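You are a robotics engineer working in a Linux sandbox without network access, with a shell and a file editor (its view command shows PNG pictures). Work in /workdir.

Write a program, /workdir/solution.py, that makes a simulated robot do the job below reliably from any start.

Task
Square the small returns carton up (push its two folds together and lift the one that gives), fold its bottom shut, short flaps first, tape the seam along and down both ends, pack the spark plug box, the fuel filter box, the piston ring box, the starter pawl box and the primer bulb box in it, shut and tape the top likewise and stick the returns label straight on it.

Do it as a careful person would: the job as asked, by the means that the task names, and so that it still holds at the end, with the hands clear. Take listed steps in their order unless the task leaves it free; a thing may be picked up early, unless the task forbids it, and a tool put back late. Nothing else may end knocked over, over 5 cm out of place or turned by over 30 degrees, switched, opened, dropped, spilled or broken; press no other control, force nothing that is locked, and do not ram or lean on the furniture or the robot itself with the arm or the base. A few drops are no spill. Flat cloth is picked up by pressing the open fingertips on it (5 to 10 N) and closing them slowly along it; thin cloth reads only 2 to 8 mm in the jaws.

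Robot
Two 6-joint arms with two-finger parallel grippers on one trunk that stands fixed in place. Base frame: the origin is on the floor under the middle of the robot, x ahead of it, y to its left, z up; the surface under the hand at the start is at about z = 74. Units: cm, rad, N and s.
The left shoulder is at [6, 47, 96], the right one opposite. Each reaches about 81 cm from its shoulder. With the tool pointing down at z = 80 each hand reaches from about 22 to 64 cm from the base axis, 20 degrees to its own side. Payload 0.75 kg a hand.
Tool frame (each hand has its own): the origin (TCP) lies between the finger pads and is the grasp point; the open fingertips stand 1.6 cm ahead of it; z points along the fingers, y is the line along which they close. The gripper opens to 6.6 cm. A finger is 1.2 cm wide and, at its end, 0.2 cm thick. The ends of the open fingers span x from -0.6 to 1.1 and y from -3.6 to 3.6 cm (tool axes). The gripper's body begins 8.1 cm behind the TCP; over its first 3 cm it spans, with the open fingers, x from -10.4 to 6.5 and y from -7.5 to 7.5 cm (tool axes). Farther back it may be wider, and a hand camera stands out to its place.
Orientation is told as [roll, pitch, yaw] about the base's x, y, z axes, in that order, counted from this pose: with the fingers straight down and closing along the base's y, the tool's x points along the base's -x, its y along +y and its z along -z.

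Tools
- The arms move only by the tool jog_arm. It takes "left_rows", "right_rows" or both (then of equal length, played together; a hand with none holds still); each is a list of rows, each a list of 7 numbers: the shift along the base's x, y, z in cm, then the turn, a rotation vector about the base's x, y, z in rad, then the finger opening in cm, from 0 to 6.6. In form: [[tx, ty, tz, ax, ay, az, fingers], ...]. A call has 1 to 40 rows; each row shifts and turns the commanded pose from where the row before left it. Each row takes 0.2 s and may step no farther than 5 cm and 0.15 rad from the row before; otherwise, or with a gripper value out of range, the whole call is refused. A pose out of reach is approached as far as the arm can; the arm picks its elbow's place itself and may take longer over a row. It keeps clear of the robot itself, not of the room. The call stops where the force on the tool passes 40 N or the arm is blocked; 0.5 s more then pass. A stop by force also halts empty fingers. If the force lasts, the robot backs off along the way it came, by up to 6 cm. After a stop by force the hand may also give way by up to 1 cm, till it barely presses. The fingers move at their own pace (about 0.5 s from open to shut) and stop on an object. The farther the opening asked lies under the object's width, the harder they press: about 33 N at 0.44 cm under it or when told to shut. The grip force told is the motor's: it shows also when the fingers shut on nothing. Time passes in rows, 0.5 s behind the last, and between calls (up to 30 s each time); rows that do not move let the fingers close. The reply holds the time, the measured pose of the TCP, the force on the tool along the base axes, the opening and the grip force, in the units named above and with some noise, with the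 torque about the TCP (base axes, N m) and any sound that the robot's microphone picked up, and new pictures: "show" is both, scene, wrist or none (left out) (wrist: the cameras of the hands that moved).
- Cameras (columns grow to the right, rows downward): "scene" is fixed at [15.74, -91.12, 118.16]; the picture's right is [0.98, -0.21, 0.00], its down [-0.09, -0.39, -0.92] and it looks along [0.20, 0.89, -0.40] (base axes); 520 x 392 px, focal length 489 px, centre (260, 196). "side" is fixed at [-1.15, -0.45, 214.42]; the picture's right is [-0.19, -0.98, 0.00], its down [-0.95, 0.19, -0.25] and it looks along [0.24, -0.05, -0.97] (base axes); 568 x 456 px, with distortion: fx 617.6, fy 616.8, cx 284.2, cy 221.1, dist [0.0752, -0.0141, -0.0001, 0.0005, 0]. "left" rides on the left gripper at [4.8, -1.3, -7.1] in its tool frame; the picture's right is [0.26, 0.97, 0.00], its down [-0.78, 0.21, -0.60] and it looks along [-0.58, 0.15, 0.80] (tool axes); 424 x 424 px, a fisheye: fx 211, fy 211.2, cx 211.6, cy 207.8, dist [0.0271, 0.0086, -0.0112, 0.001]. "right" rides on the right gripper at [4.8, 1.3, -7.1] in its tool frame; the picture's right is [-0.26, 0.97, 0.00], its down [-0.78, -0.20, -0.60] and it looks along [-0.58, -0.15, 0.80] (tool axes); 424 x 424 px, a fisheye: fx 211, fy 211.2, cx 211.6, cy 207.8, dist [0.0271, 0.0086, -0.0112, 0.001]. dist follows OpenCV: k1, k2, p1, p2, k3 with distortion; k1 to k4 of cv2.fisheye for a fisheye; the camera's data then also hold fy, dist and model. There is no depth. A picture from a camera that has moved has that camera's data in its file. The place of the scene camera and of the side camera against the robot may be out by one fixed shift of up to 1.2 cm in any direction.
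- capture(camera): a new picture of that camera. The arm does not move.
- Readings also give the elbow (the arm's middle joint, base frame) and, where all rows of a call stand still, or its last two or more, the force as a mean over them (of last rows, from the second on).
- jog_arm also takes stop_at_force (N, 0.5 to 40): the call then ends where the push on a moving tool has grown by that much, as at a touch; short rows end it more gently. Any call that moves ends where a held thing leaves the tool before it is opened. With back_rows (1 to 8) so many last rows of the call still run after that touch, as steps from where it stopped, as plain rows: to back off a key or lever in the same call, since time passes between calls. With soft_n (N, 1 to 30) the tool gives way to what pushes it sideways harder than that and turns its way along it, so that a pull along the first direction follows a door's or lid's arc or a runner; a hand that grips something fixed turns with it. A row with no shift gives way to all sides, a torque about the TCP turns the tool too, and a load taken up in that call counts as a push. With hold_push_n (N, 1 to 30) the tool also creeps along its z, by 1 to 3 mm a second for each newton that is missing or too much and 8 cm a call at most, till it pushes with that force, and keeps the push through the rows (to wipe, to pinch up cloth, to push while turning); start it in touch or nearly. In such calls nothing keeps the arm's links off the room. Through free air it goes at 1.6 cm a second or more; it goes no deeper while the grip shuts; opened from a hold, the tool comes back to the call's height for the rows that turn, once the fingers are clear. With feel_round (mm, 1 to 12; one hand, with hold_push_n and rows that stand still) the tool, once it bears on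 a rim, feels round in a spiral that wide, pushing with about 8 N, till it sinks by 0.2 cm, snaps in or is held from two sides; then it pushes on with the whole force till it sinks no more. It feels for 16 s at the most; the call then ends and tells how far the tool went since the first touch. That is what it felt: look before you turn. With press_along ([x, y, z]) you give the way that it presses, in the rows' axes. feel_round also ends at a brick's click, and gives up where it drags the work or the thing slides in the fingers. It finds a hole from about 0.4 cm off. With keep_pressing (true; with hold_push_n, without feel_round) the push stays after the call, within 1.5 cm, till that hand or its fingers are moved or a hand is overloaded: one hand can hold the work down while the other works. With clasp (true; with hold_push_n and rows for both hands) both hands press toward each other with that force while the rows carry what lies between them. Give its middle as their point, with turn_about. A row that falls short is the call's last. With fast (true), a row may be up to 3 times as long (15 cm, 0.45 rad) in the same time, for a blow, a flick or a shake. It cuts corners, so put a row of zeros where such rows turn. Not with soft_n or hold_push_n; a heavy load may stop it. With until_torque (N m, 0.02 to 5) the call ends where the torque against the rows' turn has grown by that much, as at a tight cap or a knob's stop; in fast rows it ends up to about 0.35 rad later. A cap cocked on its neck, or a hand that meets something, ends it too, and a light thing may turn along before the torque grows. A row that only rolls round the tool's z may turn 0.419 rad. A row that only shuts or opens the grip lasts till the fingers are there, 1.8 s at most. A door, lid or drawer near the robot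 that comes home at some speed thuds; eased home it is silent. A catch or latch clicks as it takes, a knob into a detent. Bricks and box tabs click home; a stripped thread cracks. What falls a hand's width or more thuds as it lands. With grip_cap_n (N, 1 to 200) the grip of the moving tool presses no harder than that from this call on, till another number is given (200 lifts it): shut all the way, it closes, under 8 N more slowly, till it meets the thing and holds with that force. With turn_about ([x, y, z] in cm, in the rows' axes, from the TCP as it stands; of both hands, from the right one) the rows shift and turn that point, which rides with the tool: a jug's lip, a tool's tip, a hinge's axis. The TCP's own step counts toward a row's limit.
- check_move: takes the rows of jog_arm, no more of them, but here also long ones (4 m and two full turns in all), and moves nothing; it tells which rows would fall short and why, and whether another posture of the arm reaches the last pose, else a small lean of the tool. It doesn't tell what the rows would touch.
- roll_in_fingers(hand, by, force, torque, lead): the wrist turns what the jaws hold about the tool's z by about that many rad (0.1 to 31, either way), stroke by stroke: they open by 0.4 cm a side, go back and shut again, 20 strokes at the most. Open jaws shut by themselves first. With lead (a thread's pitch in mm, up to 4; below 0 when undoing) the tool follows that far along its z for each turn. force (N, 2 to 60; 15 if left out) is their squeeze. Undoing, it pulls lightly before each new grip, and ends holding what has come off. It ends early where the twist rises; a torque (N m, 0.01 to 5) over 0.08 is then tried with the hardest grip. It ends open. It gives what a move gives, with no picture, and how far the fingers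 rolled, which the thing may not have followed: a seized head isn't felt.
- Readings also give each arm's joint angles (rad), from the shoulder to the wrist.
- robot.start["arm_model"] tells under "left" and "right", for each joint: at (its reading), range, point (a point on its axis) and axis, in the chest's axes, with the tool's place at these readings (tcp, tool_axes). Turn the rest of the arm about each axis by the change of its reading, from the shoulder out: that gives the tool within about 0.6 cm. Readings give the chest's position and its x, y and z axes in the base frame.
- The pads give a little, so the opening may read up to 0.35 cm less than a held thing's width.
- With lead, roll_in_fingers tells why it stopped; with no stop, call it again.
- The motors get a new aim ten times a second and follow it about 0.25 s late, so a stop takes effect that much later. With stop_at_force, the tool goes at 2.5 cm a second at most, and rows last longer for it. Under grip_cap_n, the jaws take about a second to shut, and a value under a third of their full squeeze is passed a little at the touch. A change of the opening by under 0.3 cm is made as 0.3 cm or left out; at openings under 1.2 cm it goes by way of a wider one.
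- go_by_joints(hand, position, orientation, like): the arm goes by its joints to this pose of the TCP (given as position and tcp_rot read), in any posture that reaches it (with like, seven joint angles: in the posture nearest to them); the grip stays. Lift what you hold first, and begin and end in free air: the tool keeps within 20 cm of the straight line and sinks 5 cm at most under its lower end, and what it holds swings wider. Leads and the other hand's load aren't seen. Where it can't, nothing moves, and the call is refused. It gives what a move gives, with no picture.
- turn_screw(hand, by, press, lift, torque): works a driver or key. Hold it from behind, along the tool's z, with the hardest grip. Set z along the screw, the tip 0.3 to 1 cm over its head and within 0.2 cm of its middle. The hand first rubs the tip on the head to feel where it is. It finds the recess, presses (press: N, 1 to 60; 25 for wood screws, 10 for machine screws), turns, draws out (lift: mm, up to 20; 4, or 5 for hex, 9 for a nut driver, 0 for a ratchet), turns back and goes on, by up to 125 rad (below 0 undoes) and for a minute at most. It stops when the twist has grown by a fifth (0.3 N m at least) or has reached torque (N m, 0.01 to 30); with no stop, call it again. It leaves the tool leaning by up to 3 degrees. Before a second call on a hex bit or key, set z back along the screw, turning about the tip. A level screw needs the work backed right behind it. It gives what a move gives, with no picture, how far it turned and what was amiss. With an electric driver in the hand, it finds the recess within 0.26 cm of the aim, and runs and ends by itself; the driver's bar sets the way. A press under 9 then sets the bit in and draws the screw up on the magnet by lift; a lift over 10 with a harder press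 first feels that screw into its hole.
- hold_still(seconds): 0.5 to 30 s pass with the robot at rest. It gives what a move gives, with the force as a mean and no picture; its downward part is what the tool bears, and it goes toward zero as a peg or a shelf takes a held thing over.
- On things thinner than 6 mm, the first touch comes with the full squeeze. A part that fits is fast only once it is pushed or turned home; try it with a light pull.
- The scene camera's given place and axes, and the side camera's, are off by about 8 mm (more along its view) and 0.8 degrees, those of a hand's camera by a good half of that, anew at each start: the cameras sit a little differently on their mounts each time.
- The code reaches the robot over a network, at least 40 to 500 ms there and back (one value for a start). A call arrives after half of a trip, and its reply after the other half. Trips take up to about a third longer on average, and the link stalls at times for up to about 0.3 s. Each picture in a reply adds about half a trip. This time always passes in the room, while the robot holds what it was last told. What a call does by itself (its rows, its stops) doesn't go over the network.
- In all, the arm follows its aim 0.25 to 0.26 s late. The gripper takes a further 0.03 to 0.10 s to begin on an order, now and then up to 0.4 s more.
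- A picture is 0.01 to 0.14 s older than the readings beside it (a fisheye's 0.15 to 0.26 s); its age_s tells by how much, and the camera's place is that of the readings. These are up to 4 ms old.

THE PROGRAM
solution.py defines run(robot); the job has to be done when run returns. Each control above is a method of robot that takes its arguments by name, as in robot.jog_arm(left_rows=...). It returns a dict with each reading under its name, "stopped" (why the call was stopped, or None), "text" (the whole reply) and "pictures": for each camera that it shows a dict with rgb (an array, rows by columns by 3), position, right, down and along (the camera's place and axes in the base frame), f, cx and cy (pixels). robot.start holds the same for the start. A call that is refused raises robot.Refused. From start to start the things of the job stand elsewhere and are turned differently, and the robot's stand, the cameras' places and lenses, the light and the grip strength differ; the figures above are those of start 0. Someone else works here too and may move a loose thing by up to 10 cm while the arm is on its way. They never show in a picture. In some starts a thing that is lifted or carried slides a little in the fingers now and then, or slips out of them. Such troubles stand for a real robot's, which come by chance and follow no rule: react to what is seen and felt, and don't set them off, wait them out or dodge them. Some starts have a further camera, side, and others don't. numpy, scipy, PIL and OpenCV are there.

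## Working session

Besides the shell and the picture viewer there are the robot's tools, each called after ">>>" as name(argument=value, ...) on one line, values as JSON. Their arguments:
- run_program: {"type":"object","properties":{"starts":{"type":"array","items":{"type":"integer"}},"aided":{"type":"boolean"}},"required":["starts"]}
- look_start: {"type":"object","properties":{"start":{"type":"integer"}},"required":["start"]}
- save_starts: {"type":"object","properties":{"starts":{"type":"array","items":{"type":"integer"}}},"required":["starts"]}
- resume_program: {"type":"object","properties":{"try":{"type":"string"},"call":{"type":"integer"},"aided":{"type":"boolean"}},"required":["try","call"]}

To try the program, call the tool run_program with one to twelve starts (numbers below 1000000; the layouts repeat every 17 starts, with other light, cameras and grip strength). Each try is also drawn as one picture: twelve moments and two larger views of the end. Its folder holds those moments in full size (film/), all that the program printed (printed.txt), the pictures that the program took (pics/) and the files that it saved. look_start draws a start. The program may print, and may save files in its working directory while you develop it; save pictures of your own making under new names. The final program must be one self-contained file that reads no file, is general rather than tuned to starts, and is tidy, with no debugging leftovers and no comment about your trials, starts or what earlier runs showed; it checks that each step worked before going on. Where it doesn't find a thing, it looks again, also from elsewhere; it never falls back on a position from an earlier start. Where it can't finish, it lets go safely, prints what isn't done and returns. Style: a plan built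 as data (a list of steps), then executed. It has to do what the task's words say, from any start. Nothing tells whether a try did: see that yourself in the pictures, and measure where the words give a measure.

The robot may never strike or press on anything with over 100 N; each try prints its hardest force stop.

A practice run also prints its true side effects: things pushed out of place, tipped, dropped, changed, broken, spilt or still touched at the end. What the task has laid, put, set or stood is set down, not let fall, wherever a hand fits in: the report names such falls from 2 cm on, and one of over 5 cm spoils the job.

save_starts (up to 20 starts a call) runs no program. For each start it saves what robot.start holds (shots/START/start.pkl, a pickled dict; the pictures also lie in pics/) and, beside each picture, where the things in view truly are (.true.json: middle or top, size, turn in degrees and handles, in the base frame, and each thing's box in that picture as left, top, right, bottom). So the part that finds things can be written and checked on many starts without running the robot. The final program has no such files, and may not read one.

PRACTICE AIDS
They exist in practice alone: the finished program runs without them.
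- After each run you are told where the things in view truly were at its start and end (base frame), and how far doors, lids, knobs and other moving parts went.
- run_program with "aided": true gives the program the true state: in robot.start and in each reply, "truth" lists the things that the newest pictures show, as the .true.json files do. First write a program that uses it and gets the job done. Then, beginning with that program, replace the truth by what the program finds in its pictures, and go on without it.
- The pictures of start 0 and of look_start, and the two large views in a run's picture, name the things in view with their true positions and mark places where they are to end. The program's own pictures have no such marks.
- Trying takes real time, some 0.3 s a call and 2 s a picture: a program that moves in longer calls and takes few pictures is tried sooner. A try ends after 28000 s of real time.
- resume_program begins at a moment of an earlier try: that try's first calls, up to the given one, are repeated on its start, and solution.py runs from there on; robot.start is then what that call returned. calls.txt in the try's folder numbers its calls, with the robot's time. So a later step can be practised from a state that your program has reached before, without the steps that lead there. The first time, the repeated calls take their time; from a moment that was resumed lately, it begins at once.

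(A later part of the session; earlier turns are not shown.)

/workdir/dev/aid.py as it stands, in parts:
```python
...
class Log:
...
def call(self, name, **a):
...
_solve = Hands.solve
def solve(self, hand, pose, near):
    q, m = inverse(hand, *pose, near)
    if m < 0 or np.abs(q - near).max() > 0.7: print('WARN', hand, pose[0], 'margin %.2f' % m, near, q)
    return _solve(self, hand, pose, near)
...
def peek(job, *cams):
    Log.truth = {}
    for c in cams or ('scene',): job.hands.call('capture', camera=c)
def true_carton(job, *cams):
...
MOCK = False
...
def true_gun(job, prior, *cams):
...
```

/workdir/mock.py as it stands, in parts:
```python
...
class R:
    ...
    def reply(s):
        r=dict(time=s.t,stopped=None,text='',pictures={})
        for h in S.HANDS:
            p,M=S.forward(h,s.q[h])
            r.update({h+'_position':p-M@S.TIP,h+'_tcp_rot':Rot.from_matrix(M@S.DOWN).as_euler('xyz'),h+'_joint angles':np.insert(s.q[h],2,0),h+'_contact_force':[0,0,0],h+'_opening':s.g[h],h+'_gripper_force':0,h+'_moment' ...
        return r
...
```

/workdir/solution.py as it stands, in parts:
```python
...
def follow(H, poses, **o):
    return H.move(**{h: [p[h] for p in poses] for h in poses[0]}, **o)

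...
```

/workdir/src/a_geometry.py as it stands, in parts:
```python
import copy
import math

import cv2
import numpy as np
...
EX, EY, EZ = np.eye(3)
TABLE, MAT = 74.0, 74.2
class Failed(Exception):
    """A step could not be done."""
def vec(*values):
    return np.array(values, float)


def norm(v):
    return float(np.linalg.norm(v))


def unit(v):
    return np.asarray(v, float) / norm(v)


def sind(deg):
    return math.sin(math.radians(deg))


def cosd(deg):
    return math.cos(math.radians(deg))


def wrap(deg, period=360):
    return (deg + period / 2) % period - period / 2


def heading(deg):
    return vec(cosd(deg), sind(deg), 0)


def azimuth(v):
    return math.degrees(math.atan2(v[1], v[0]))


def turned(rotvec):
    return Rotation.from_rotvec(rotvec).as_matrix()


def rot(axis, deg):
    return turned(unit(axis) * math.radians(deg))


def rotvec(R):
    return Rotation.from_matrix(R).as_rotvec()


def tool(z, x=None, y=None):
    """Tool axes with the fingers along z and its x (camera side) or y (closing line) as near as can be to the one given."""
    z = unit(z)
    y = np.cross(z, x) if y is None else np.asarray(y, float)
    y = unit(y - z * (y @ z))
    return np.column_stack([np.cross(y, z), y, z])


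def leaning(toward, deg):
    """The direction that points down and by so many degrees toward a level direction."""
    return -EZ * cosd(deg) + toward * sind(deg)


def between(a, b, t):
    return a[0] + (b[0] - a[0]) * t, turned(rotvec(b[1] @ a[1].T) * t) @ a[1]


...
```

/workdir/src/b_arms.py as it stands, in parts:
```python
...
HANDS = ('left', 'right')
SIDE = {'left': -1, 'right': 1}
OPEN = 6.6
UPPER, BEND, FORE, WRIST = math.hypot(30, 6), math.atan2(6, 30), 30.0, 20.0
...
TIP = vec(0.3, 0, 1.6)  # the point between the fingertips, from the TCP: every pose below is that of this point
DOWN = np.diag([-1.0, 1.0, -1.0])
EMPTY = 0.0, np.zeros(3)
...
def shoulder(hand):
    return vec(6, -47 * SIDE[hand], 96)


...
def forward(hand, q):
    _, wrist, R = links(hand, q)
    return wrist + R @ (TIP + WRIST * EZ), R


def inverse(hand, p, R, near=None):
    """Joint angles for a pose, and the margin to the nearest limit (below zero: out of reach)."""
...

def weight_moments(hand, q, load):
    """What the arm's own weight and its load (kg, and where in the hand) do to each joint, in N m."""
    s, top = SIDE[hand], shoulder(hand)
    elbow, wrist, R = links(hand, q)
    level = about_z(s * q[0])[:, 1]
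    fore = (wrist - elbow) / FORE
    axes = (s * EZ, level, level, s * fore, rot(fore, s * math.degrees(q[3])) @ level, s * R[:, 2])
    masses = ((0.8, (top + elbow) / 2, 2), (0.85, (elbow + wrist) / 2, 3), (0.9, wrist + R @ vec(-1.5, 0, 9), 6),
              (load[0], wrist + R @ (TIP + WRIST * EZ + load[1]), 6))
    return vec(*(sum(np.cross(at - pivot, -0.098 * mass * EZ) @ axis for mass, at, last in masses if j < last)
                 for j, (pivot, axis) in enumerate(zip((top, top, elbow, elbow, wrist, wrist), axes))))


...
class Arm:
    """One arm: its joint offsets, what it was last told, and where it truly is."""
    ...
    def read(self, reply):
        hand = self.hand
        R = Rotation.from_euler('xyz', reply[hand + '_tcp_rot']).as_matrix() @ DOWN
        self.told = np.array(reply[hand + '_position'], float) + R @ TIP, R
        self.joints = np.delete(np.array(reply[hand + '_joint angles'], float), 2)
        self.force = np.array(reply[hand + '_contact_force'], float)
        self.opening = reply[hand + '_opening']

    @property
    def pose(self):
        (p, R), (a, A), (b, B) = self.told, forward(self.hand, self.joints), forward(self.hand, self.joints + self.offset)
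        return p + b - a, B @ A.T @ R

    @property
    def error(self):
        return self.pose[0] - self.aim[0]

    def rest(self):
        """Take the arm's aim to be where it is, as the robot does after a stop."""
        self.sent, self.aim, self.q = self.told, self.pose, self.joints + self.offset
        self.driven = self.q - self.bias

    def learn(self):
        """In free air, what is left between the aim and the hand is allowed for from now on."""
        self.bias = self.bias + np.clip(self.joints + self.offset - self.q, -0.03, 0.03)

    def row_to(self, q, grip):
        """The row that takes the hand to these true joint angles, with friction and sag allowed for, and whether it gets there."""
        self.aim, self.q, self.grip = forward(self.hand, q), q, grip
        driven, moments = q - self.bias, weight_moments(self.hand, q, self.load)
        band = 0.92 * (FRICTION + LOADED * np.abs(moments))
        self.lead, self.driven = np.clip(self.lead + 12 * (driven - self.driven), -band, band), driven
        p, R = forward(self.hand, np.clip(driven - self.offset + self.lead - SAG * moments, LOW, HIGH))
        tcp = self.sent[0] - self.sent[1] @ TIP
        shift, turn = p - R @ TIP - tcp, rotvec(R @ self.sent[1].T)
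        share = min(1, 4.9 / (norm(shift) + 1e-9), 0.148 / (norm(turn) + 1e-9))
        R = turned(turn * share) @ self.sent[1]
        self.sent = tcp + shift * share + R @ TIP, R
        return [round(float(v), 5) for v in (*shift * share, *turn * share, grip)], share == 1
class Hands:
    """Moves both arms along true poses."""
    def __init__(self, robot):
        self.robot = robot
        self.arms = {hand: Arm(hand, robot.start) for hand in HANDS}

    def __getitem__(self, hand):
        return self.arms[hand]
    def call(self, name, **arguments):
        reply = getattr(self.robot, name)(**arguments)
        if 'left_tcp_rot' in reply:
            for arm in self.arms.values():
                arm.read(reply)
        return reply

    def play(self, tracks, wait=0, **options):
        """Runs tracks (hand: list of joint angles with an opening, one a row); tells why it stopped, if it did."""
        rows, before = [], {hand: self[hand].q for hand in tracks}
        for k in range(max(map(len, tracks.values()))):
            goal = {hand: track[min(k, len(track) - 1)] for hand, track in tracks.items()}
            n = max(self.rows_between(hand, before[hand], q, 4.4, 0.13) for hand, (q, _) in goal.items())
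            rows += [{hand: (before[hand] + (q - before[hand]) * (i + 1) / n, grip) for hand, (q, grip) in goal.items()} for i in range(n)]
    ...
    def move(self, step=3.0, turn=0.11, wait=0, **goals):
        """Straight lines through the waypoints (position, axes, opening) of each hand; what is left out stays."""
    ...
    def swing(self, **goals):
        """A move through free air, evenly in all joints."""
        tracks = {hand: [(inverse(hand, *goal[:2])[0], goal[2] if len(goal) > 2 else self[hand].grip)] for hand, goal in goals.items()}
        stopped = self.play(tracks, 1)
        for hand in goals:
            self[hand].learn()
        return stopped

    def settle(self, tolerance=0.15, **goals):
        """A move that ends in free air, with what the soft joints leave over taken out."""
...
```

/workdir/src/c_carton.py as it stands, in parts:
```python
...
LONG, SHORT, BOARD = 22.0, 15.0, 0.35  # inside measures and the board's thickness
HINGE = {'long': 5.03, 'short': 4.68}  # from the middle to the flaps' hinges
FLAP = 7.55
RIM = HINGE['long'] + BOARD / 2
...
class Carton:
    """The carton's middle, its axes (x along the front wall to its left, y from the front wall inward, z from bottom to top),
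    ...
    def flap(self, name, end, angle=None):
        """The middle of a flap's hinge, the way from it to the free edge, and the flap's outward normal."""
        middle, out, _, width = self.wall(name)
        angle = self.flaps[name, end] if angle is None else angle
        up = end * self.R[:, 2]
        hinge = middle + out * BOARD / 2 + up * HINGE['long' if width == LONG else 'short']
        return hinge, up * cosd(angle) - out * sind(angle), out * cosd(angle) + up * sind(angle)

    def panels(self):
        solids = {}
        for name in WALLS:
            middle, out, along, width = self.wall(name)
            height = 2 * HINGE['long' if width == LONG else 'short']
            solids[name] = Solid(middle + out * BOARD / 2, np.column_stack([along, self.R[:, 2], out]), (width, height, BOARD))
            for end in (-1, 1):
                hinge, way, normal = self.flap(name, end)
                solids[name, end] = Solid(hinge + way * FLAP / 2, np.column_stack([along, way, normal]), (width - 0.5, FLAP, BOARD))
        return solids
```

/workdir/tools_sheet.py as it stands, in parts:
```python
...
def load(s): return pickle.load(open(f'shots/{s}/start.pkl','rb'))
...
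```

View /workdir/view/a.png

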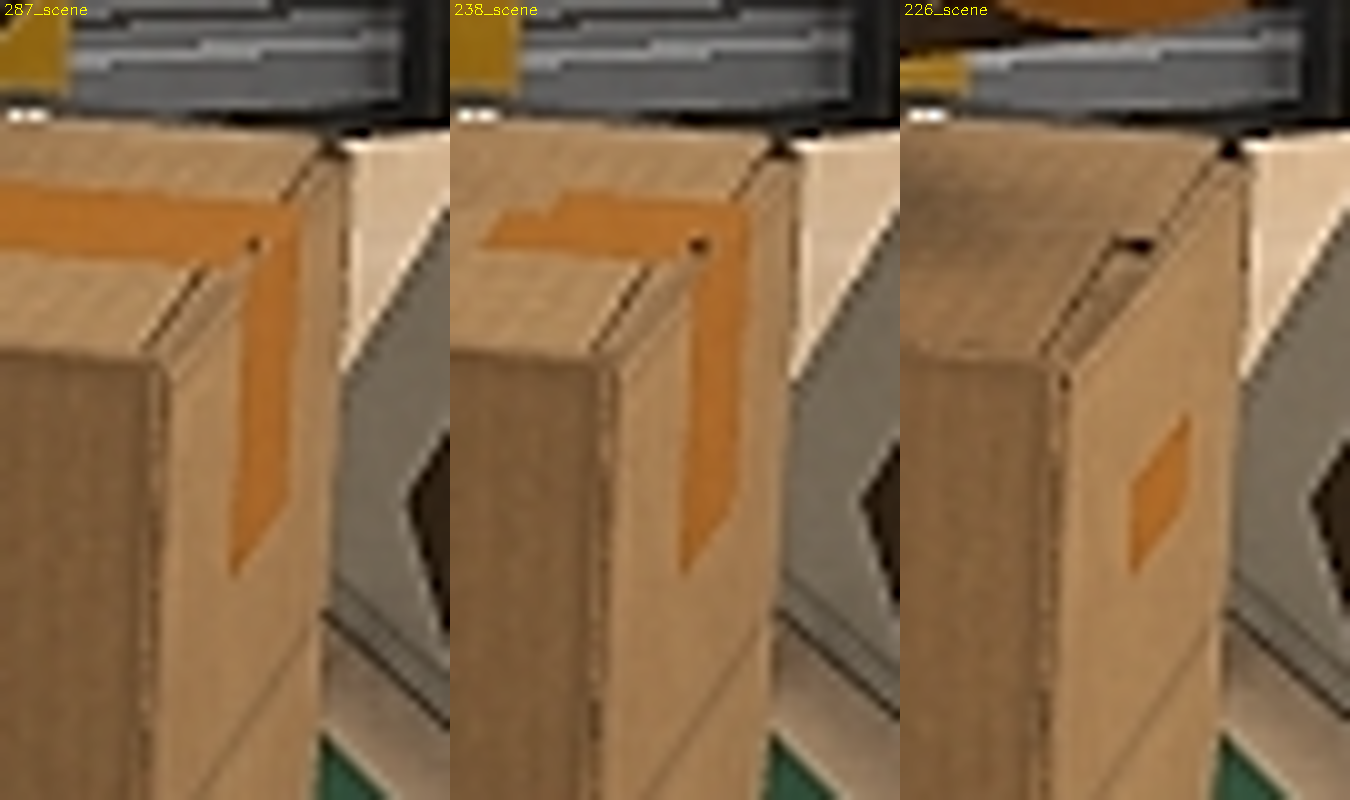

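```bash
cd /workdir
python - <<'EOF'
s=open('/workdir/src/b_arms.py').read()
s=s.replace('''def weight_moments(''','''def within_reach(hand, p, R):
    """The pose, with the tool leaned away from its shoulder as far as the arm's length asks."""
    for _ in range(20):
        w = p - R @ (TIP + WRIST * EZ) - shoulder(hand)
        if norm(w) < 58.5:
            break
        R = turned(unit(np.cross(R[:, 2], w)) * (norm(w) - 58.45) / 22) @ R
    return p, R


def weight_moments(''')
s=s.replace('''        self.arms = {hand: Arm(hand, robot.start) for hand in HANDS}
''','''        self.arms = {hand: Arm(hand, robot.start) for hand in HANDS}
        self.sounds = []
''')
s=s.replace('''                arm.read(reply)
        return reply
''','''                arm.read(reply)
        self.sounds += [word for line in re.findall('heard: (.*)', reply['text']) for word in re.findall('[a-z]+', line)]
        return reply

    def heard(self, sound):
        """Whether this sound has been heard since it was last asked for."""
        heard, self.sounds = sound in self.sounds, [other for other in self.sounds if other != sound]
        return heard
''')
s=s.replace('''    def solve(self''','''    def follow(self, poses, **options):
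        """Both hands through a list of waypoints, each of which names the hands."""
        return self.move(**{hand: [pose[hand] for pose in poses] for hand in poses[0]}, **options)

    def shift(self, step=3.0, **shifts):
        return self.move(step=step, **{hand: (self[hand].aim[0] + shift,) for hand, shift in shifts.items()})

    def solve(self''')
open('/workdir/src/b_arms.py','w').write(s)
s=open('/workdir/src/a_geometry.py').read()
s=s.replace("import math\n","import math\nimport re\n")
open('/workdir/src/a_geometry.py','w').write(s)
s=open('/workdir/src/c_carton.py').read()
s=s.replace('''    def panels(self):''','''    @property
    def seam(self):
        return unit(self.R[:, 0] * vec(1, 1, 0))

    @property
    def across(self):
        """The level direction square to the seam, away from the robot."""
        return np.cross(self.seam, EZ)

    @property
    def up(self):
        """The end that is uppermost: -1 for the bottom, 1 for the top."""
        return 1 if self.R[2, 2] > 0 else -1

    @property
    def top(self):
        return self.p + RIM * EZ

    def long_wall(self, hand):
        """The long wall on this hand's side."""
        return 'front' if (hand == 'left') == (self.up > 0) else 'back'

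    def panels(self):''')
s+='''
# ---------------------------------------------------------------- the other things

# The tape gun's axes: toward its nose, toward the side where the tape runs, and up as it lies on the table.
ROLLER, ROLLER_RADIUS, GUN_HALF = vec(14.2, -5.1, 0), 1.15, 2.9
GUN_GRASP, GUN_MASS = vec(-6.5, -1.7, -1.9), 0.45
BOXES = {'spark plug box': (8.8, 2.6, 2.6), 'fuel filter box': (7.5, 3.8, 3.4), 'piston ring box': (5.2, 5.2, 2.0),
         'starter pawl box': (6.4, 4.2, 2.4), 'primer bulb box': (4.2, 4.0, 3.2)}
LABEL, FEEDER_TOP = (11.4, 7.6), 81.5

'''
open('/workdir/src/c_carton.py','w').write(s)
EOF
cat > src/e_steps.py <<'EOF'
# ---------------------------------------------------------------- squaring the carton up

PARK = {hand: (vec(27, -30 * SIDE[hand], 103), tool(leaning(heading(35 * SIDE[hand]), 15), x=-heading(35 * SIDE[hand]))) for hand in HANDS}
STANDING = MAT + HINGE['long'] + FLAP  # the height of the carton's middle when it stands on its open flaps
UPRIGHT = MAT + RIM  # and when it stands on its shut bottom
UPSIDE_DOWN = np.column_stack([EY, EX, -EZ])


class Job:
    """What the robot knows."""

    def __init__(self, robot):
        self.hands = Hands(robot)
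        self.eyes = Eyes(self.hands)
        self.carton = None
        self.gun_home = None
        self.held = None

    def place(self):
        """Where on the mat the carton is worked on, and which way its seam runs there: between the board and the table's edge."""
        far = np.interp(self.eyes.mat[0], (36.5, 48.5), (0, 1))
        return vec(35.5 + 5.5 * far, -3.5 + 1.5 * far, 0), 130 + 8 * far

    def look(self):
        self.carton = self.eyes.carton(self.carton)
        return self.carton

    def park(self, *hands):
        self.hands.swing(**{hand: PARK[hand] for hand in hands or HANDS})


def get_ready(job):
    job.eyes.calibrate()
    job.carton = job.eyes.flat_carton()


def slide_carton(job):
    """Both hands press on the flat carton and slide it to the middle of the mat."""
    H, mat = job.hands, job.eyes.mat
    goal = vec(mat[0] - np.interp(mat[0], (36, 48), (0.5, 3)), mat[1] - 1, 0)

    def on_top(p, yaw, height):
        n = heading(yaw)
        return {h: (vec(*(p - SIDE[h] * 11 * n)[:2], MAT + 1 + height), tool(leaning(SIDE[h] * n, 25), x=-SIDE[h] * n), OPEN) for h in HANDS}

    for attempt in range(4):
        c = job.carton
        yaw = azimuth(c.seam)
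        if norm((c.p - goal)[:2]) < 1.5 + 0.3 * attempt and abs(yaw - 90) < 4 + attempt:
            return
        H.swing(**on_top(c.p, yaw, 8))
        H.move(**on_top(c.p, yaw, 1))
        H.move(**on_top(c.p, yaw, -0.5 - 0.2 * attempt), step=0.6, wait=2)
        H.move(**on_top(goal, 90, -0.5 - 0.2 * attempt), step=0.7, turn=0.03, wait=1)
        H.move(**on_top(goal, 90, 8))
        job.look()
    raise Failed('the flat carton does not slide')


def on_short_wall(c, hand, along_wall, lean, press):
    """Open fingertips on a short wall, so far from its front edge, with the tool leaning toward its back edge."""
    middle, out, along, _ = c.wall(hand)
    x = out * sind(lean) - along * cosd(lean)
    return middle + out * (BOARD - press) + along * (along_wall - SHORT / 2) + 0.6 * x, tool(-out * cosd(lean) - along * sind(lean), x=x), OPEN


def askew(c, leans=(4, 4), press=0.3):
    """The hold in which the two hands work the walls against each other."""
    return {'left': on_short_wall(c, 'left', 3.5, leans[0], press), 'right': on_short_wall(c, 'right', 12.5, leans[1], press)}


def push_folds(job):
    """The left fingertips stop one fold while the right ones push and lift the other, till the carton lies open."""
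    H, c = job.hands, job.carton
    n = c.seam
    fold, axes = vec(*(c.p + (LONG + SHORT) / 2 * n)[:2], MAT), np.column_stack([n, EZ, np.cross(n, EZ)])

    def at_folds(angle, shift, radius, gap, lift=0.0):
        left = tool(leaning(-n, np.interp(angle, (15, 50), (26, 35))), x=n)
        right = tool(leaning(n, np.interp(angle, (2, 30, 50), (35, 45, 60))), x=-n)
        wall, out = EZ * sind(angle) - n * cosd(angle), -n * sind(angle) - EZ * cosd(angle)
        edge = fold - (LONG + shift) * n + BOARD * EZ + radius * wall + np.interp(angle, (20, 50), (0, BOARD)) * out
        return {'left': (fold + n * (gap - shift + 0.6 * left[:, 0] @ n) + EZ * (lift - 0.25 - 0.6 * left[2, 0]), left, OPEN),
                'right': (edge + 0.6 * right[:, 0] + EZ * lift, right, OPEN)}

    def lying(angle, shift):
        return Carton(fold - n * (shift + LONG / 2) + BOARD * EZ + SHORT / 2 * (EZ * sind(angle) - n * cosd(angle)), axes, angle)

    def on_walls(angle, shift, left_at, right_at, left_tilt, right_tilt, press=0.2):
        k = lying(angle, shift)
        return {'left': on_short_wall(k, 'left', left_at, angle - left_tilt, press),
                'right': on_short_wall(k, 'right', right_at, 180 - angle - right_tilt, press)}

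    H.move(**at_folds(2, 0, 16, 1, 5))
    H.settle(**at_folds(2, 0, 16, 1, 1.2))
    H.move(**at_folds(2, 0, 16, 1), step=0.5)
    H.move(**at_folds(2, 0, 14.4, -0.5), step=0.4, wait=1)
    H.follow([at_folds(*row) for row in ((8, 0, 14.3, -0.5), (15, 0.2, 14.2, -0.5), (25, 0.8, 14.2, -0.3), (40, 2.5, 14.5, -0.2),
                                         (50, 4, 14.7, -0.2))], step=0.8, wait=1)
    job.carton = lying(50, 4)
    if job.look().angle < 30:
        raise Failed('the fold does not lift')
    H.follow([on_walls(*row) for row in ((50, 4, 1, 14.8, 38, 60), (50, 4, 3.5, 14.8, 42, 62), (65, 5.5, 3.5, 14.8, 50, 70),
                                         (80, 7, 3.5, 14.8, 55, 85), (90, 8, 3.5, 12.5, 60, 85), (100, 8, 3.5, 12.5, 64, 76, 0.3))], step=0.8, wait=1)
    job.carton = lying(100, 8)
    if job.look().angle < 75:
        raise Failed('the carton does not open')
    job.carton = lying(100, 8)


def standing(middle, angle, tip=90):
    """The carton with its short walls facing the two hands, tipped so far from lying to standing bottom up."""
    return Carton(middle, rot(EY, tip - 90) @ rot(EZ, 90 - angle) @ UPSIDE_DOWN, angle)


def stand_up(job):
    """Lifts the open carton between the hands and stands it on its top flaps."""
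    H, c = job.hands, job.carton
    spot = vec(job.place()[0][0] + 1, 0, STANDING + 0.1)
    high = spot + 5 * EZ
    H.follow([askew(Carton(c.p + 3 * EZ, c.R, 100), (36, 4)), askew(standing(high, 100, 0))], step=1.0, turn=0.06, wait=1)
    H.follow([askew(standing(high, 100, tip)) for tip in range(15, 91, 15)] + [askew(standing(spot, 100))], step=1.0, turn=0.08, wait=1)
    job.carton = standing(spot, 100)


def square_up(job):
    """Works the creases past square, so that the carton springs back to it."""
    H, spot = job.hands, job.carton.p
    for goal in (137, 144, 152):
        H.follow([askew(standing(spot, angle)) for angle in (*np.linspace(100, goal, 8), *np.linspace(goal, 90, 8))]
                 + [askew(standing(spot, 90), press=-2.5)], step=1.0, wait=1)
        job.carton = standing(spot, 90)
        if job.look().angle > 83:
            return
    raise Failed('the carton does not stay square')


# ---------------------------------------------------------------- carrying the carton

def clasp(c, lean, press, pitch=0.0):
    """Fingertips one above the other on each short wall, the tools swung by lean from square to them and pitched down."""
    poses = {}
    for hand in HANDS:
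        middle, out, along, _ = c.wall(hand)
        R = rot(c.R[:, 2], -c.up * lean) @ tool(-out, x=-along)
        R = rot(np.cross(EZ, R[:, 2]), pitch) @ R if pitch else R
        poses[hand] = middle + out * (BOARD - press + 0.6 * abs(R[:, 0] @ out) + 1.75 * abs(R[:, 1] @ out)) + 2.0 * c.R[:, 2], R, 3.5
    return poses


def posed(c, middle, seam, roll=0.0):
    """The carton moved to this middle, with its seam turned this way and rolled so far about it."""
    return Carton(middle, rot(heading(seam), roll) @ rot(EZ, seam - azimuth(c.seam)) @ c.R, c.angle)


def lean_for(seam):
    return 0.8 * (seam - 90)


def take_carton(job):
    H, c = job.hands, job.carton
    lean = lean_for(azimuth(c.seam))
    H.settle(**clasp(c, lean, -2.5))
    H.move(**clasp(c, lean, 0.6), step=0.6, wait=1)


def leave_carton(job, c, pitch=0.0):
    H, lean = job.hands, lean_for(azimuth(c.seam))
    H.move(**clasp(c, lean, -1.5, pitch), step=0.7)
    H.shift(**{hand: 6 * c.wall(hand)[1] - 4 * H[hand].aim[1][:, 2] + 14 * EZ for hand in HANDS})
    job.park()
    job.carton = c


def swing_round(job):
    """Carries the standing carton to the place where both hands and the tape gun reach all of it."""
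    c, (spot, seam) = job.carton, job.place()
    spot, start = spot + STANDING * EZ, azimuth(c.seam)
    take_carton(job)
    path = [posed(c, c.p + (spot - c.p) * t + EZ, start + (seam - start) * t) for t in np.linspace(0, 1, 7)] + [posed(c, spot, seam)]
    job.hands.follow([clasp(k, lean_for(azimuth(k.seam)), 0.6) for k in path], step=1.0, turn=0.05, wait=1)
    leave_carton(job, path[-1])
    job.look()


def turn_over(job):
    """Lifts the carton, rolls it over about its seam and sets it down on its taped bottom."""
    H, c, (spot, seam) = job.hands, job.carton, job.place()
    start, high = azimuth(c.seam), vec(spot[0], 0, STANDING + 4.5)
    job.hands.swing(**{hand: (p + 14 * EZ + 3 * c.wall(hand)[1], R, grip) for hand, (p, R, grip) in clasp(c, lean_for(start), -2.5).items()})
    take_carton(job)
    path = [posed(c, c.p + 1.5 * EZ + (high - c.p - 1.5 * EZ) * t, start + (90 - start) * t) for t in np.linspace(0, 1, 6)]
    path += [posed(c, high, 90, -roll) for roll in range(15, 181, 15)]
    low = spot + (UPRIGHT + 3.5) * EZ
    path += [posed(c, high + (low - high) * t, 90 + (seam - 90) * t, 180) for t in np.linspace(0.2, 1, 5)]
    down = posed(c, spot + (UPRIGHT - 0.1) * EZ, seam, 180)
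    H.follow([clasp(k, lean_for(azimuth(k.seam)), 0.6) for k in path] + [clasp(down, lean_for(seam), 0.6, 14)], step=1.0, turn=0.07, wait=1)
    leave_carton(job, down, 14)
    job.look()


# ---------------------------------------------------------------- the flaps

def fold_short_flaps(job):
    """Folds both short flaps well past shut and holds them there, so that they stay shut."""
    H = job.hands

    def on_flaps(angle, off=0.0):
        poses = {}
        for hand in HANDS:
            (hinge, way, normal), (_, out, along, _) = c.flap(hand, c.up, angle), c.wall(hand)
            away = along * np.sign(along @ c.across)
            R = tool(leaning(-out, np.interp(angle, (0, 60, 90, 150), (35, 22, 22, 2))) + 0.15 * away, x=-away)
            poses[hand] = *within_reach(hand, hinge + way * 3.7 + normal * (0.35 + off) + away * 1.5, R), 0
        return poses

    for goal in (155, 160, 165):
        c = job.carton
        start = min(c.flaps[hand, c.up] for hand in HANDS)
        H.swing(**{hand: (*within_reach(hand, p + 7 * EZ, R), 0) for hand, (p, R, _) in on_flaps(start, 2.5).items()})
        H.settle(**on_flaps(start, 2.5))
        H.follow([on_flaps(angle) for angle in np.linspace(start, goal, 16)], step=1.0, wait=1)
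        H.call('hold_still', seconds=30)
        H.follow([on_flaps(angle) for angle in np.linspace(goal, 60, 6)], step=1.5)
        H.move(**{hand: within_reach(hand, H[hand].aim[0] + 8 * EZ, H[hand].aim[1]) for hand in HANDS})
        job.park()
        c.flaps.update({(hand, c.up): 90 for hand in HANDS})
        c = job.look()
        if min(c.flaps[hand, c.up] for hand in HANDS) > 87:
            return
    raise Failed('the short flaps do not stay shut')


def on_long_flaps(c, angle, off, tilt, inside=False):
    """Shut fingers on the outside, or the inside, of both long flaps."""
    poses = {}
    for hand in HANDS:
        wall = c.long_wall(hand)
        (hinge, way, normal), out = c.flap(wall, c.up, angle), c.wall(wall)[1]
        R = tool(leaning(-out, tilt), x=-out if inside else out)
        side = -1 if inside else 1
        poses[hand] = *within_reach(hand, hinge + way * 5.2 + side * normal * (BOARD / 2 + off + 0.6 * abs(R[:, 0] @ normal)), R), 0
    return poses


def fold_long_flaps(job):
    """Folds both long flaps down on the short ones; they spring back about half way."""
    H = job.hands
    for goal in (92, 97, 102):
        c = job.carton
        walls = [c.long_wall(hand) for hand in HANDS]
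        start = min(c.flaps[wall, c.up] for wall in walls)
        tilt = lambda angle: np.interp(angle, (-30, 0, 90), (62, 48, 40))
        H.swing(**{hand: (*within_reach(hand, p + 6 * EZ, R), 0) for hand, (p, R, _) in on_long_flaps(c, start, 4, tilt(start)).items()})
        H.settle(**on_long_flaps(c, start, 1.5, tilt(start)))
        H.follow([on_long_flaps(c, angle, 0, tilt(angle)) for angle in np.linspace(start, goal, 12)], step=1.0, wait=1)
        H.call('hold_still', seconds=30)
        H.follow([on_long_flaps(c, angle, 0, tilt(angle)) for angle in np.linspace(goal, 25, 5)], step=1.5)
        H.move(**{hand: within_reach(hand, H[hand].aim[0] + 6 * EZ, H[hand].aim[1]) for hand in HANDS})
        job.park()
        c.flaps.update({(wall, c.up): 52 for wall in walls})
        c = job.look()
        if min(c.flaps[wall, c.up] for wall in walls) > 42:
            return
    raise Failed('the long flaps do not fold')


def spread_flaps(job):
    """Bends the long top flaps outward, to make room for a hand in the carton."""
    H, c = job.hands, job.carton
    H.swing(**{hand: (*within_reach(hand, p + 6 * EZ, R), 0) for hand, (p, R, _) in on_long_flaps(c, 0, 1.5, 22, True).items()})
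    H.settle(**on_long_flaps(c, 0, 1.5, 22, True))
    H.follow([on_long_flaps(c, angle, 0, 22, True) for angle in np.linspace(0, -60, 7)], step=1.0, wait=1)
    H.follow([on_long_flaps(c, angle, 0.5, 22, True) for angle in (-35, -10)], step=1.5)
    H.move(**{hand: within_reach(hand, H[hand].aim[0] + 8 * EZ, H[hand].aim[1]) for hand in HANDS})
    job.park()
    c.flaps.update({(c.long_wall(hand), 1): -28 for hand in HANDS})
    job.look()


# ---------------------------------------------------------------- taping

def gun_axes(travel, lean):
    """The gun nose down, its handle leaning so far the way that it travels."""
    nose, side = -EZ * cosd(lean) - travel * sind(lean), EZ * sind(lean) - travel * cosd(lean)
    return np.column_stack([nose, side, np.cross(nose, side)])


def holding(job, roller, axes):
    """The right hand's pose that puts the gun's roller at this place."""
    p, R = job.held
    return roller - axes @ R.T @ p, axes @ R.T


def rearing(job, share):
    """The gun on its way from lying at its place to standing on its nose, which rests on the table all the while."""
    p, G = job.gun_home
    rim = p + G @ (ROLLER - GUN_HALF * EZ)
    G = between((rim, G), (rim, gun_axes(heading(165), 40)), share)[1]
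    return holding(job, vec(rim[0], rim[1], TABLE + ROLLER_RADIUS * norm(G[:2, 2])) + GUN_HALF * G[:, 2], G)


def gun_aloft(job):
    p, G = job.gun_home
    nose = p + G @ ROLLER
    return holding(job, vec(min(nose[0] - 8, 58), nose[1] + 2, 84), gun_axes(heading(150), 5))


def take_gun(job):
    H = job.hands
    job.gun_home = p, G = job.eyes.gun()
    at, R = p + G @ GUN_GRASP, G @ DOWN
    H.swing(right=(at + 14 * EZ, R, 4.6))
    H.settle(right=(at + 5 * EZ,))
    H.settle(right=(at,), step=1.5)
    H.move(right=(at, R, 0), wait=4)
    job.held = R.T @ (p + G @ ROLLER - at), R.T @ G
    H['right'].load = GUN_MASS / 2, job.held[0] * 0.45
    H.move(right=[rearing(job, share) for share in np.linspace(0.1, 1, 10)], step=1.5, turn=0.06, wait=1)
    H['right'].load = GUN_MASS, job.held[0] * 0.45
    H.settle(right=gun_aloft(job), step=2, turn=0.06, tolerance=0.3)
    job.held = job.eyes.held_gun(job.held)


def return_gun(job):
    H = job.hands
    H.settle(right=gun_aloft(job), step=2.5, turn=0.08, tolerance=0.3)
    job.held = job.eyes.held_gun(job.held)
    p, R = rearing(job, 1)
    H.move(right=(p + 2 * EZ, R), step=2, turn=0.06)
    H.move(right=(p, R), step=0.6)
    H['right'].load = GUN_MASS / 2, job.held[0] * 0.45
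    H.move(right=[rearing(job, share) for share in np.linspace(0.9, 0, 10)], step=1.5, turn=0.06, wait=1)
    H['right'].load = EMPTY
    H.move(right=(None, None, 4.6), wait=3)
    H.shift(right=14 * EZ)
    job.park('right')


def hold_seam(job):
    """The left fingertips press both long flaps shut, toward the seam's near end."""
    H, c = job.hands, job.carton
    R = tool(leaning(-c.seam, 25), x=c.seam)
    at = c.top + 7 * c.seam + 0.25 * EZ
    H.swing(left=(at + 9 * EZ, R, OPEN))
    H.settle(left=(at + 6.5 * EZ,))
    H.move(left=(at - 2.2 * EZ,), step=0.8, wait=1)


def hold_beside_seam(job):
    """The left hand makes way for the gun, and presses the carton down on the far flap."""
    H, c = job.hands, job.carton
    at, R = within_reach('left', c.top + 5.5 * c.across + 0.4 * EZ, tool(leaning(-c.across, 45), x=c.across))
    H.shift(left=5 * EZ, step=0.8)
    H.move(left=[(H['left'].aim[0] + 12 * c.across,), within_reach('left', at + 3 * EZ + 3 * c.across, R), (at + 1.5 * EZ, R)])
    H.move(left=(at - 2.3 * EZ,), step=0.8, wait=1)


class Roller:
    """Steers the gun's roller in the seam's plane: s along the seam from its middle, h above the carton's top."""

    def __init__(self, job):
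        self.job, self.hands, self.top, self.seam = job, job.hands, job.carton.top, job.carton.seam
        self.snug = job.hands['right'].opening

    def pose(self, s, h, lean):
        return holding(self.job, self.top + s * self.seam + h * EZ, gun_axes(self.seam, lean))

    def where(self):
        p, R = self.hands['right'].pose
        d = p + R @ self.job.held[0] - self.top
        return vec(d @ self.seam, d[2])

    def go(self, *points, step=0.5):
        self.hands.move(right=[self.pose(*point) for point in points], step=step, turn=0.05, wait=1)
        return self.where()

    def stick(self, point_at, depths):
        """Presses deeper and deeper till the tape is heard to come off the roll; tells the depth that is enough."""
        self.hands.heard('rip')
        for depth in depths:
            self.go(point_at(depth))
            if self.hands.heard('rip'):
                break
        return depth

    def turn_wrist(self, s, h, lean, like):
        """Takes the wrist through its straight position into its other posture, while the roller hovers."""
        arm = self.hands['right']
        start, goal = arm.q, inverse('right', *self.pose(s, h, lean), vec(*arm.q[:3], *like))[0]
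        roller, middle, side = self.top + s * self.seam + h * EZ, (start + goal)[3:] / 2, 0.06 * np.sign(start[4])
        keys = [start[3:], vec(middle[0], arm.offset[4] + side, middle[2]), vec(middle[0], arm.offset[4] - side, middle[2]), goal[3:]]
        wrists = [a + (b - a) * (i + 1) / n for a, b, n in zip(keys, keys[1:], (10, 1, 10)) for i in range(n)]

        def miss(base, wrist):
            p, R = forward('right', vec(*base, *wrist))
            return p + R @ self.job.held[0] - roller

        self.hands.play({'right': [(vec(*least_squares(miss, start[:3], args=(wrist,)).x, *wrist), 0) for wrist in wrists]}, 1)


def tape_seam(job):
    """Rolls the tape up the far end, along the seam and down the near end, and cuts it off."""
    H, roller = job.hands, Roller(job)
    end, r = LONG / 2 + BOARD, ROLLER_RADIUS
    H.move(right=roller.pose(-end - 6, 0, -35), step=2, turn=0.06)
    H.settle(right=roller.pose(-end - 3, -4.6, -56), step=1.5, turn=0.06, tolerance=0.3)
    s = -end - r + 0.2 + roller.stick(lambda depth: (-end - r + depth, -4.6, -56), np.arange(0.6, 3.1, 0.4))
    h, at = -2.2, roller.go((s, -2.2, -60))
    while at[1] < 1.2 and h < 3.5:
        h += min(1.5, 1.6 - at[1])
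        at = roller.go((min(s, -end + 0.3) if at[1] > -1.5 else s, h, -60 if at[1] < -1 else -48))
    s = -end + 0.8 + np.clip(15 * (H['right'].opening - roller.snug), 0, 1.5)
    roller.go((s, 2.4, -30))
    h = r - 0.5 - roller.stick(lambda depth: (s, r - depth, -20), np.arange(1.2, 3.3, 0.5))
    roller.go((-8, h, -10), (-4, h, -4))
    roller.go((0, h, 0))
    hold_beside_seam(job)
    roller.go((0, 3, 0))
    roller.go((-4, 3, -3))
    roller.turn_wrist(-1, 3, 22, (0, -0.4, 2.6))
    roller.go((-1.5, 2, 22), (-1.5, h, 22))
    roller.go((4, h - 0.2, 26))
    roller.go((9.5, h - 0.2, 32))
    roller.go((10.5, h, 35), (end + r, -0.6, 48))
    roller.go((end + r + 0.5, -0.6, 76))
    s = end + r - 0.3 - roller.stick(lambda depth: (end + r - depth, -0.6, 76), np.arange(1.0, 4.6, 0.5))
    roller.go((s, -2.7, 73))
    roller.go((s - 0.3, -4.6, 69))
    H.heard('snap')
    roller.go((end + r, -4.6, 50), (end + r + 2, -3, 40), (end + r + 4, 4, 35), (4, 9, 28), step=1.5)
    H.shift(left=5 * EZ, step=1.0)
    H.shift(left=10 * job.carton.across + 5 * EZ + vec(-8, 6, 0))
    job.park('left')
    roller.go((-1, 6, 22), step=1.5)
    roller.turn_wrist(-4, 6, -3, (2.5, 0.4, 0.5))
    roller.go((-14, 8, -10), step=2.5)


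# ---------------------------------------------------------------- packing

TILT = 24  # of the tool about its closing line while it packs, so that its cameras clear the carton
# For each box: the hand that packs it, and its place along the seam and away from that hand's long wall.
SLOTS = {'piston ring box': ('right', -5.3, 4.2), 'starter pawl box': ('right', 5.0, 3.8), 'primer bulb box': ('right', 0.0, 4.7),
         'fuel filter box': ('left', -3.3, 3.2), 'spark plug box': ('left', 1.3, 2.5)}


def pack_box(job, name):
    H, c = job.hands, job.carton
    hand, s, t = SLOTS[name]
    p, axes, size = job.eyes.box(name)
    depth = min(1.9, size[2] - 0.55)
    far = SIDE[hand] * c.across
    options = []
    for way in (axes[:, 0], -axes[:, 0]):
        R = tool(leaning(way, TILT), x=-way)
        at = p + (size[2] / 2 - depth) * EZ + way * max(0, 4.2 - t) * 0.7
        options.append((min(inverse(hand, at, R)[1], 0.3) - abs(wrap(azimuth(way) - azimuth(far))) / 2000, at, R, way))
    _, at, R, way = max(options, key=lambda option: option[0])
    wide = min(OPEN, size[1] + 2.0)
    H.swing(**{hand: (*within_reach(hand, at + 10 * EZ, R), wide)})
    H.settle(**{hand: (at + 3.5 * EZ, R)})
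    H.settle(**{hand: (at, R)}, step=1.2)
    H.move(**{hand: (at, R, 0)}, wait=4)
    inside = R.T @ (p - at)
    H.move(**{hand: within_reach(hand, at + 20 * EZ, R)})
    roll = rot(np.cross(c.seam, EZ), 3.3 * s)
    R = roll @ tool(leaning(far, TILT), x=-far)
    rest = vec(*c.p[:2], MAT + 2 * BOARD + size[2] / 2 + abs(sind(3.3 * s)) * size[1] / 2 + 0.3) + s * c.seam + t * far
    at = rest - R @ inside
    H.swing(**{hand: within_reach(hand, at - 21 * R[:, 2], R)})
    H.settle(**{hand: within_reach(hand, at - 12 * R[:, 2], R)})
    H.move(**{hand: (at, R)}, step=1.2, wait=1)
    H.move(**{hand: (at, R, min(OPEN, size[1] + 0.9))}, wait=3)
    H.move(**{hand: [within_reach(hand, at - k * R[:, 2], R) for k in (6, 12, 21)]}, step=2)
    job.park(hand)
    job.look()

EOF
cat > src/f_plan.py <<'EOF'
# ---------------------------------------------------------------- the plan

PLAN = [
    ('get ready', get_ready),
    ('slide', slide_carton),
    ('open', push_folds),
    ('stand', stand_up),
    ('square', square_up),
    ('swing', swing_round),
    ('short1', fold_short_flaps),
    ('long1', fold_long_flaps),
    ('gun1', take_gun),
    ('hold1', hold_seam),
    ('tape1', tape_seam),
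    ('back1', return_gun),
    ('over', turn_over),
    ('spread', spread_flaps),
    *((name, pack_box, name) for name in SLOTS),
    ('short2', fold_short_flaps),
    ('long2', fold_long_flaps),
    ('gun2', take_gun),
    ('hold2', hold_seam),
    ('tape2', tape_seam),
    ('back2', return_gun),
]
EOF
cat > dev/truth_eyes.py <<'EOF'
class Eyes:
    def __init__(self, hands): self.hands = hands; self.home = None
    def calibrate(self):
        H = self.hands
        H['left'].offset = np.radians([-0.9, .1, -.8, 4.25, -.45, 2.3]); H['left'].mount = vec(*np.radians([.12, -.4, -.07]), -.43, .33, .4)
        H['right'].offset = np.radians([1.3, 0, 0, -3.25, -3.0, 5.05]); H['right'].mount = vec(*np.radians([-.15, -.2, .02]), -.65, -.03, .45)
        for h in HANDS: sent = H[h].sent; H[h].rest(); H[h].sent = sent
        self.mat = vec(MATX, 0.7, MAT)
    def flat_carton(self):
        return self.carton(Carton(vec(MATX + 2, -4, 75), np.column_stack([EY, EZ, EX]), 2))
    def carton(self, c):
        class J: pass
        j = J(); j.hands = self.hands; j.carton = copy.deepcopy(c)
        if MOCK and c.angle < 5 and Log.calls > 3: j.carton.p = vec(MATX - np.interp(MATX, (36, 48), (0.5, 3)), -0.3, 75)
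        return true_carton(j, 'scene', 'side')
    def gun(self):
        prior = self.mat + vec(11.3, -31.8, 2.7), rot(EZ, 10)
        return (true_gun(self, prior[1], 'scene') if self.home else None) or prior
    def held_gun(self, held):
        self.home = True
        q, S = self.hands['right'].pose
        t = true_gun(self, S @ held[1], 'scene')
        if t is None: return held
        held = S.T @ (t[0] + t[1] @ ROLLER - q), S.T @ t[1]
        print('   held', held[0], np.degrees(rotvec(held[1] @ DOWN)))
        return held
    def box(self, name):
        if MOCK: t = [t for t in pickle.load(open('/workdir/shots/0/boxes.pkl', 'rb')) if t['name'] == name][0]
        else: peek(self, 'scene', 'side'); t = Log.truth[name]
        return np.array(t['centre'], float), rot(EZ, t['yaw']), BOXES[name]
MATX = float(__import__('os').environ.get('MATX', 42.1))
EOF
python - <<'EOF'
import json,pickle
T=json.load(open('/workdir/shots/0/pics/000_side.true.json')); T=T if isinstance(T,list) else T.get('things',T)
pickle.dump(T,open('/workdir/shots/0/boxes.pkl','wb'))
EOF
cat > mk.sh <<'EOF'
#!/bin/bash
cat src/a_geometry.py src/b_arms.py src/c_carton.py "$@" dev/aid.py > solution.py
EOF
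./mk.sh dev/truth_eyes.py src/e_steps.py src/f_plan.py && python mock.py - 2>&1 | grep -vE '^#' | awk '/WARN/{n++; if(n>3) next} !/WARN/{n=0} {print}' | cut -c1-200
```

```text
== get ready
== slide
== open
== stand
== square
== swing
== short1
== long1
== gun1
== hold1
WARN right [ 47.2  -9.6 109.6] margin -0.02 [0.7 0.1 2.  3.  0.6 0.2] [0.7 0.1 2.  3.1 0.6 0.2]
WARN right [ 46.8  -9.2 109.7] margin -0.04 [0.7 0.1 2.  3.1 0.6 0.2] [0.7 0.1 2.  3.1 0.6 0.1]
WARN right [ 46.5  -8.9 109.7] margin -0.07 [0.7 0.1 2.  3.1 0.6 0.1] [0.8 0.1 2.  3.1 0.6 0.1]
FAILED tape1 the right hand cannot get there
```

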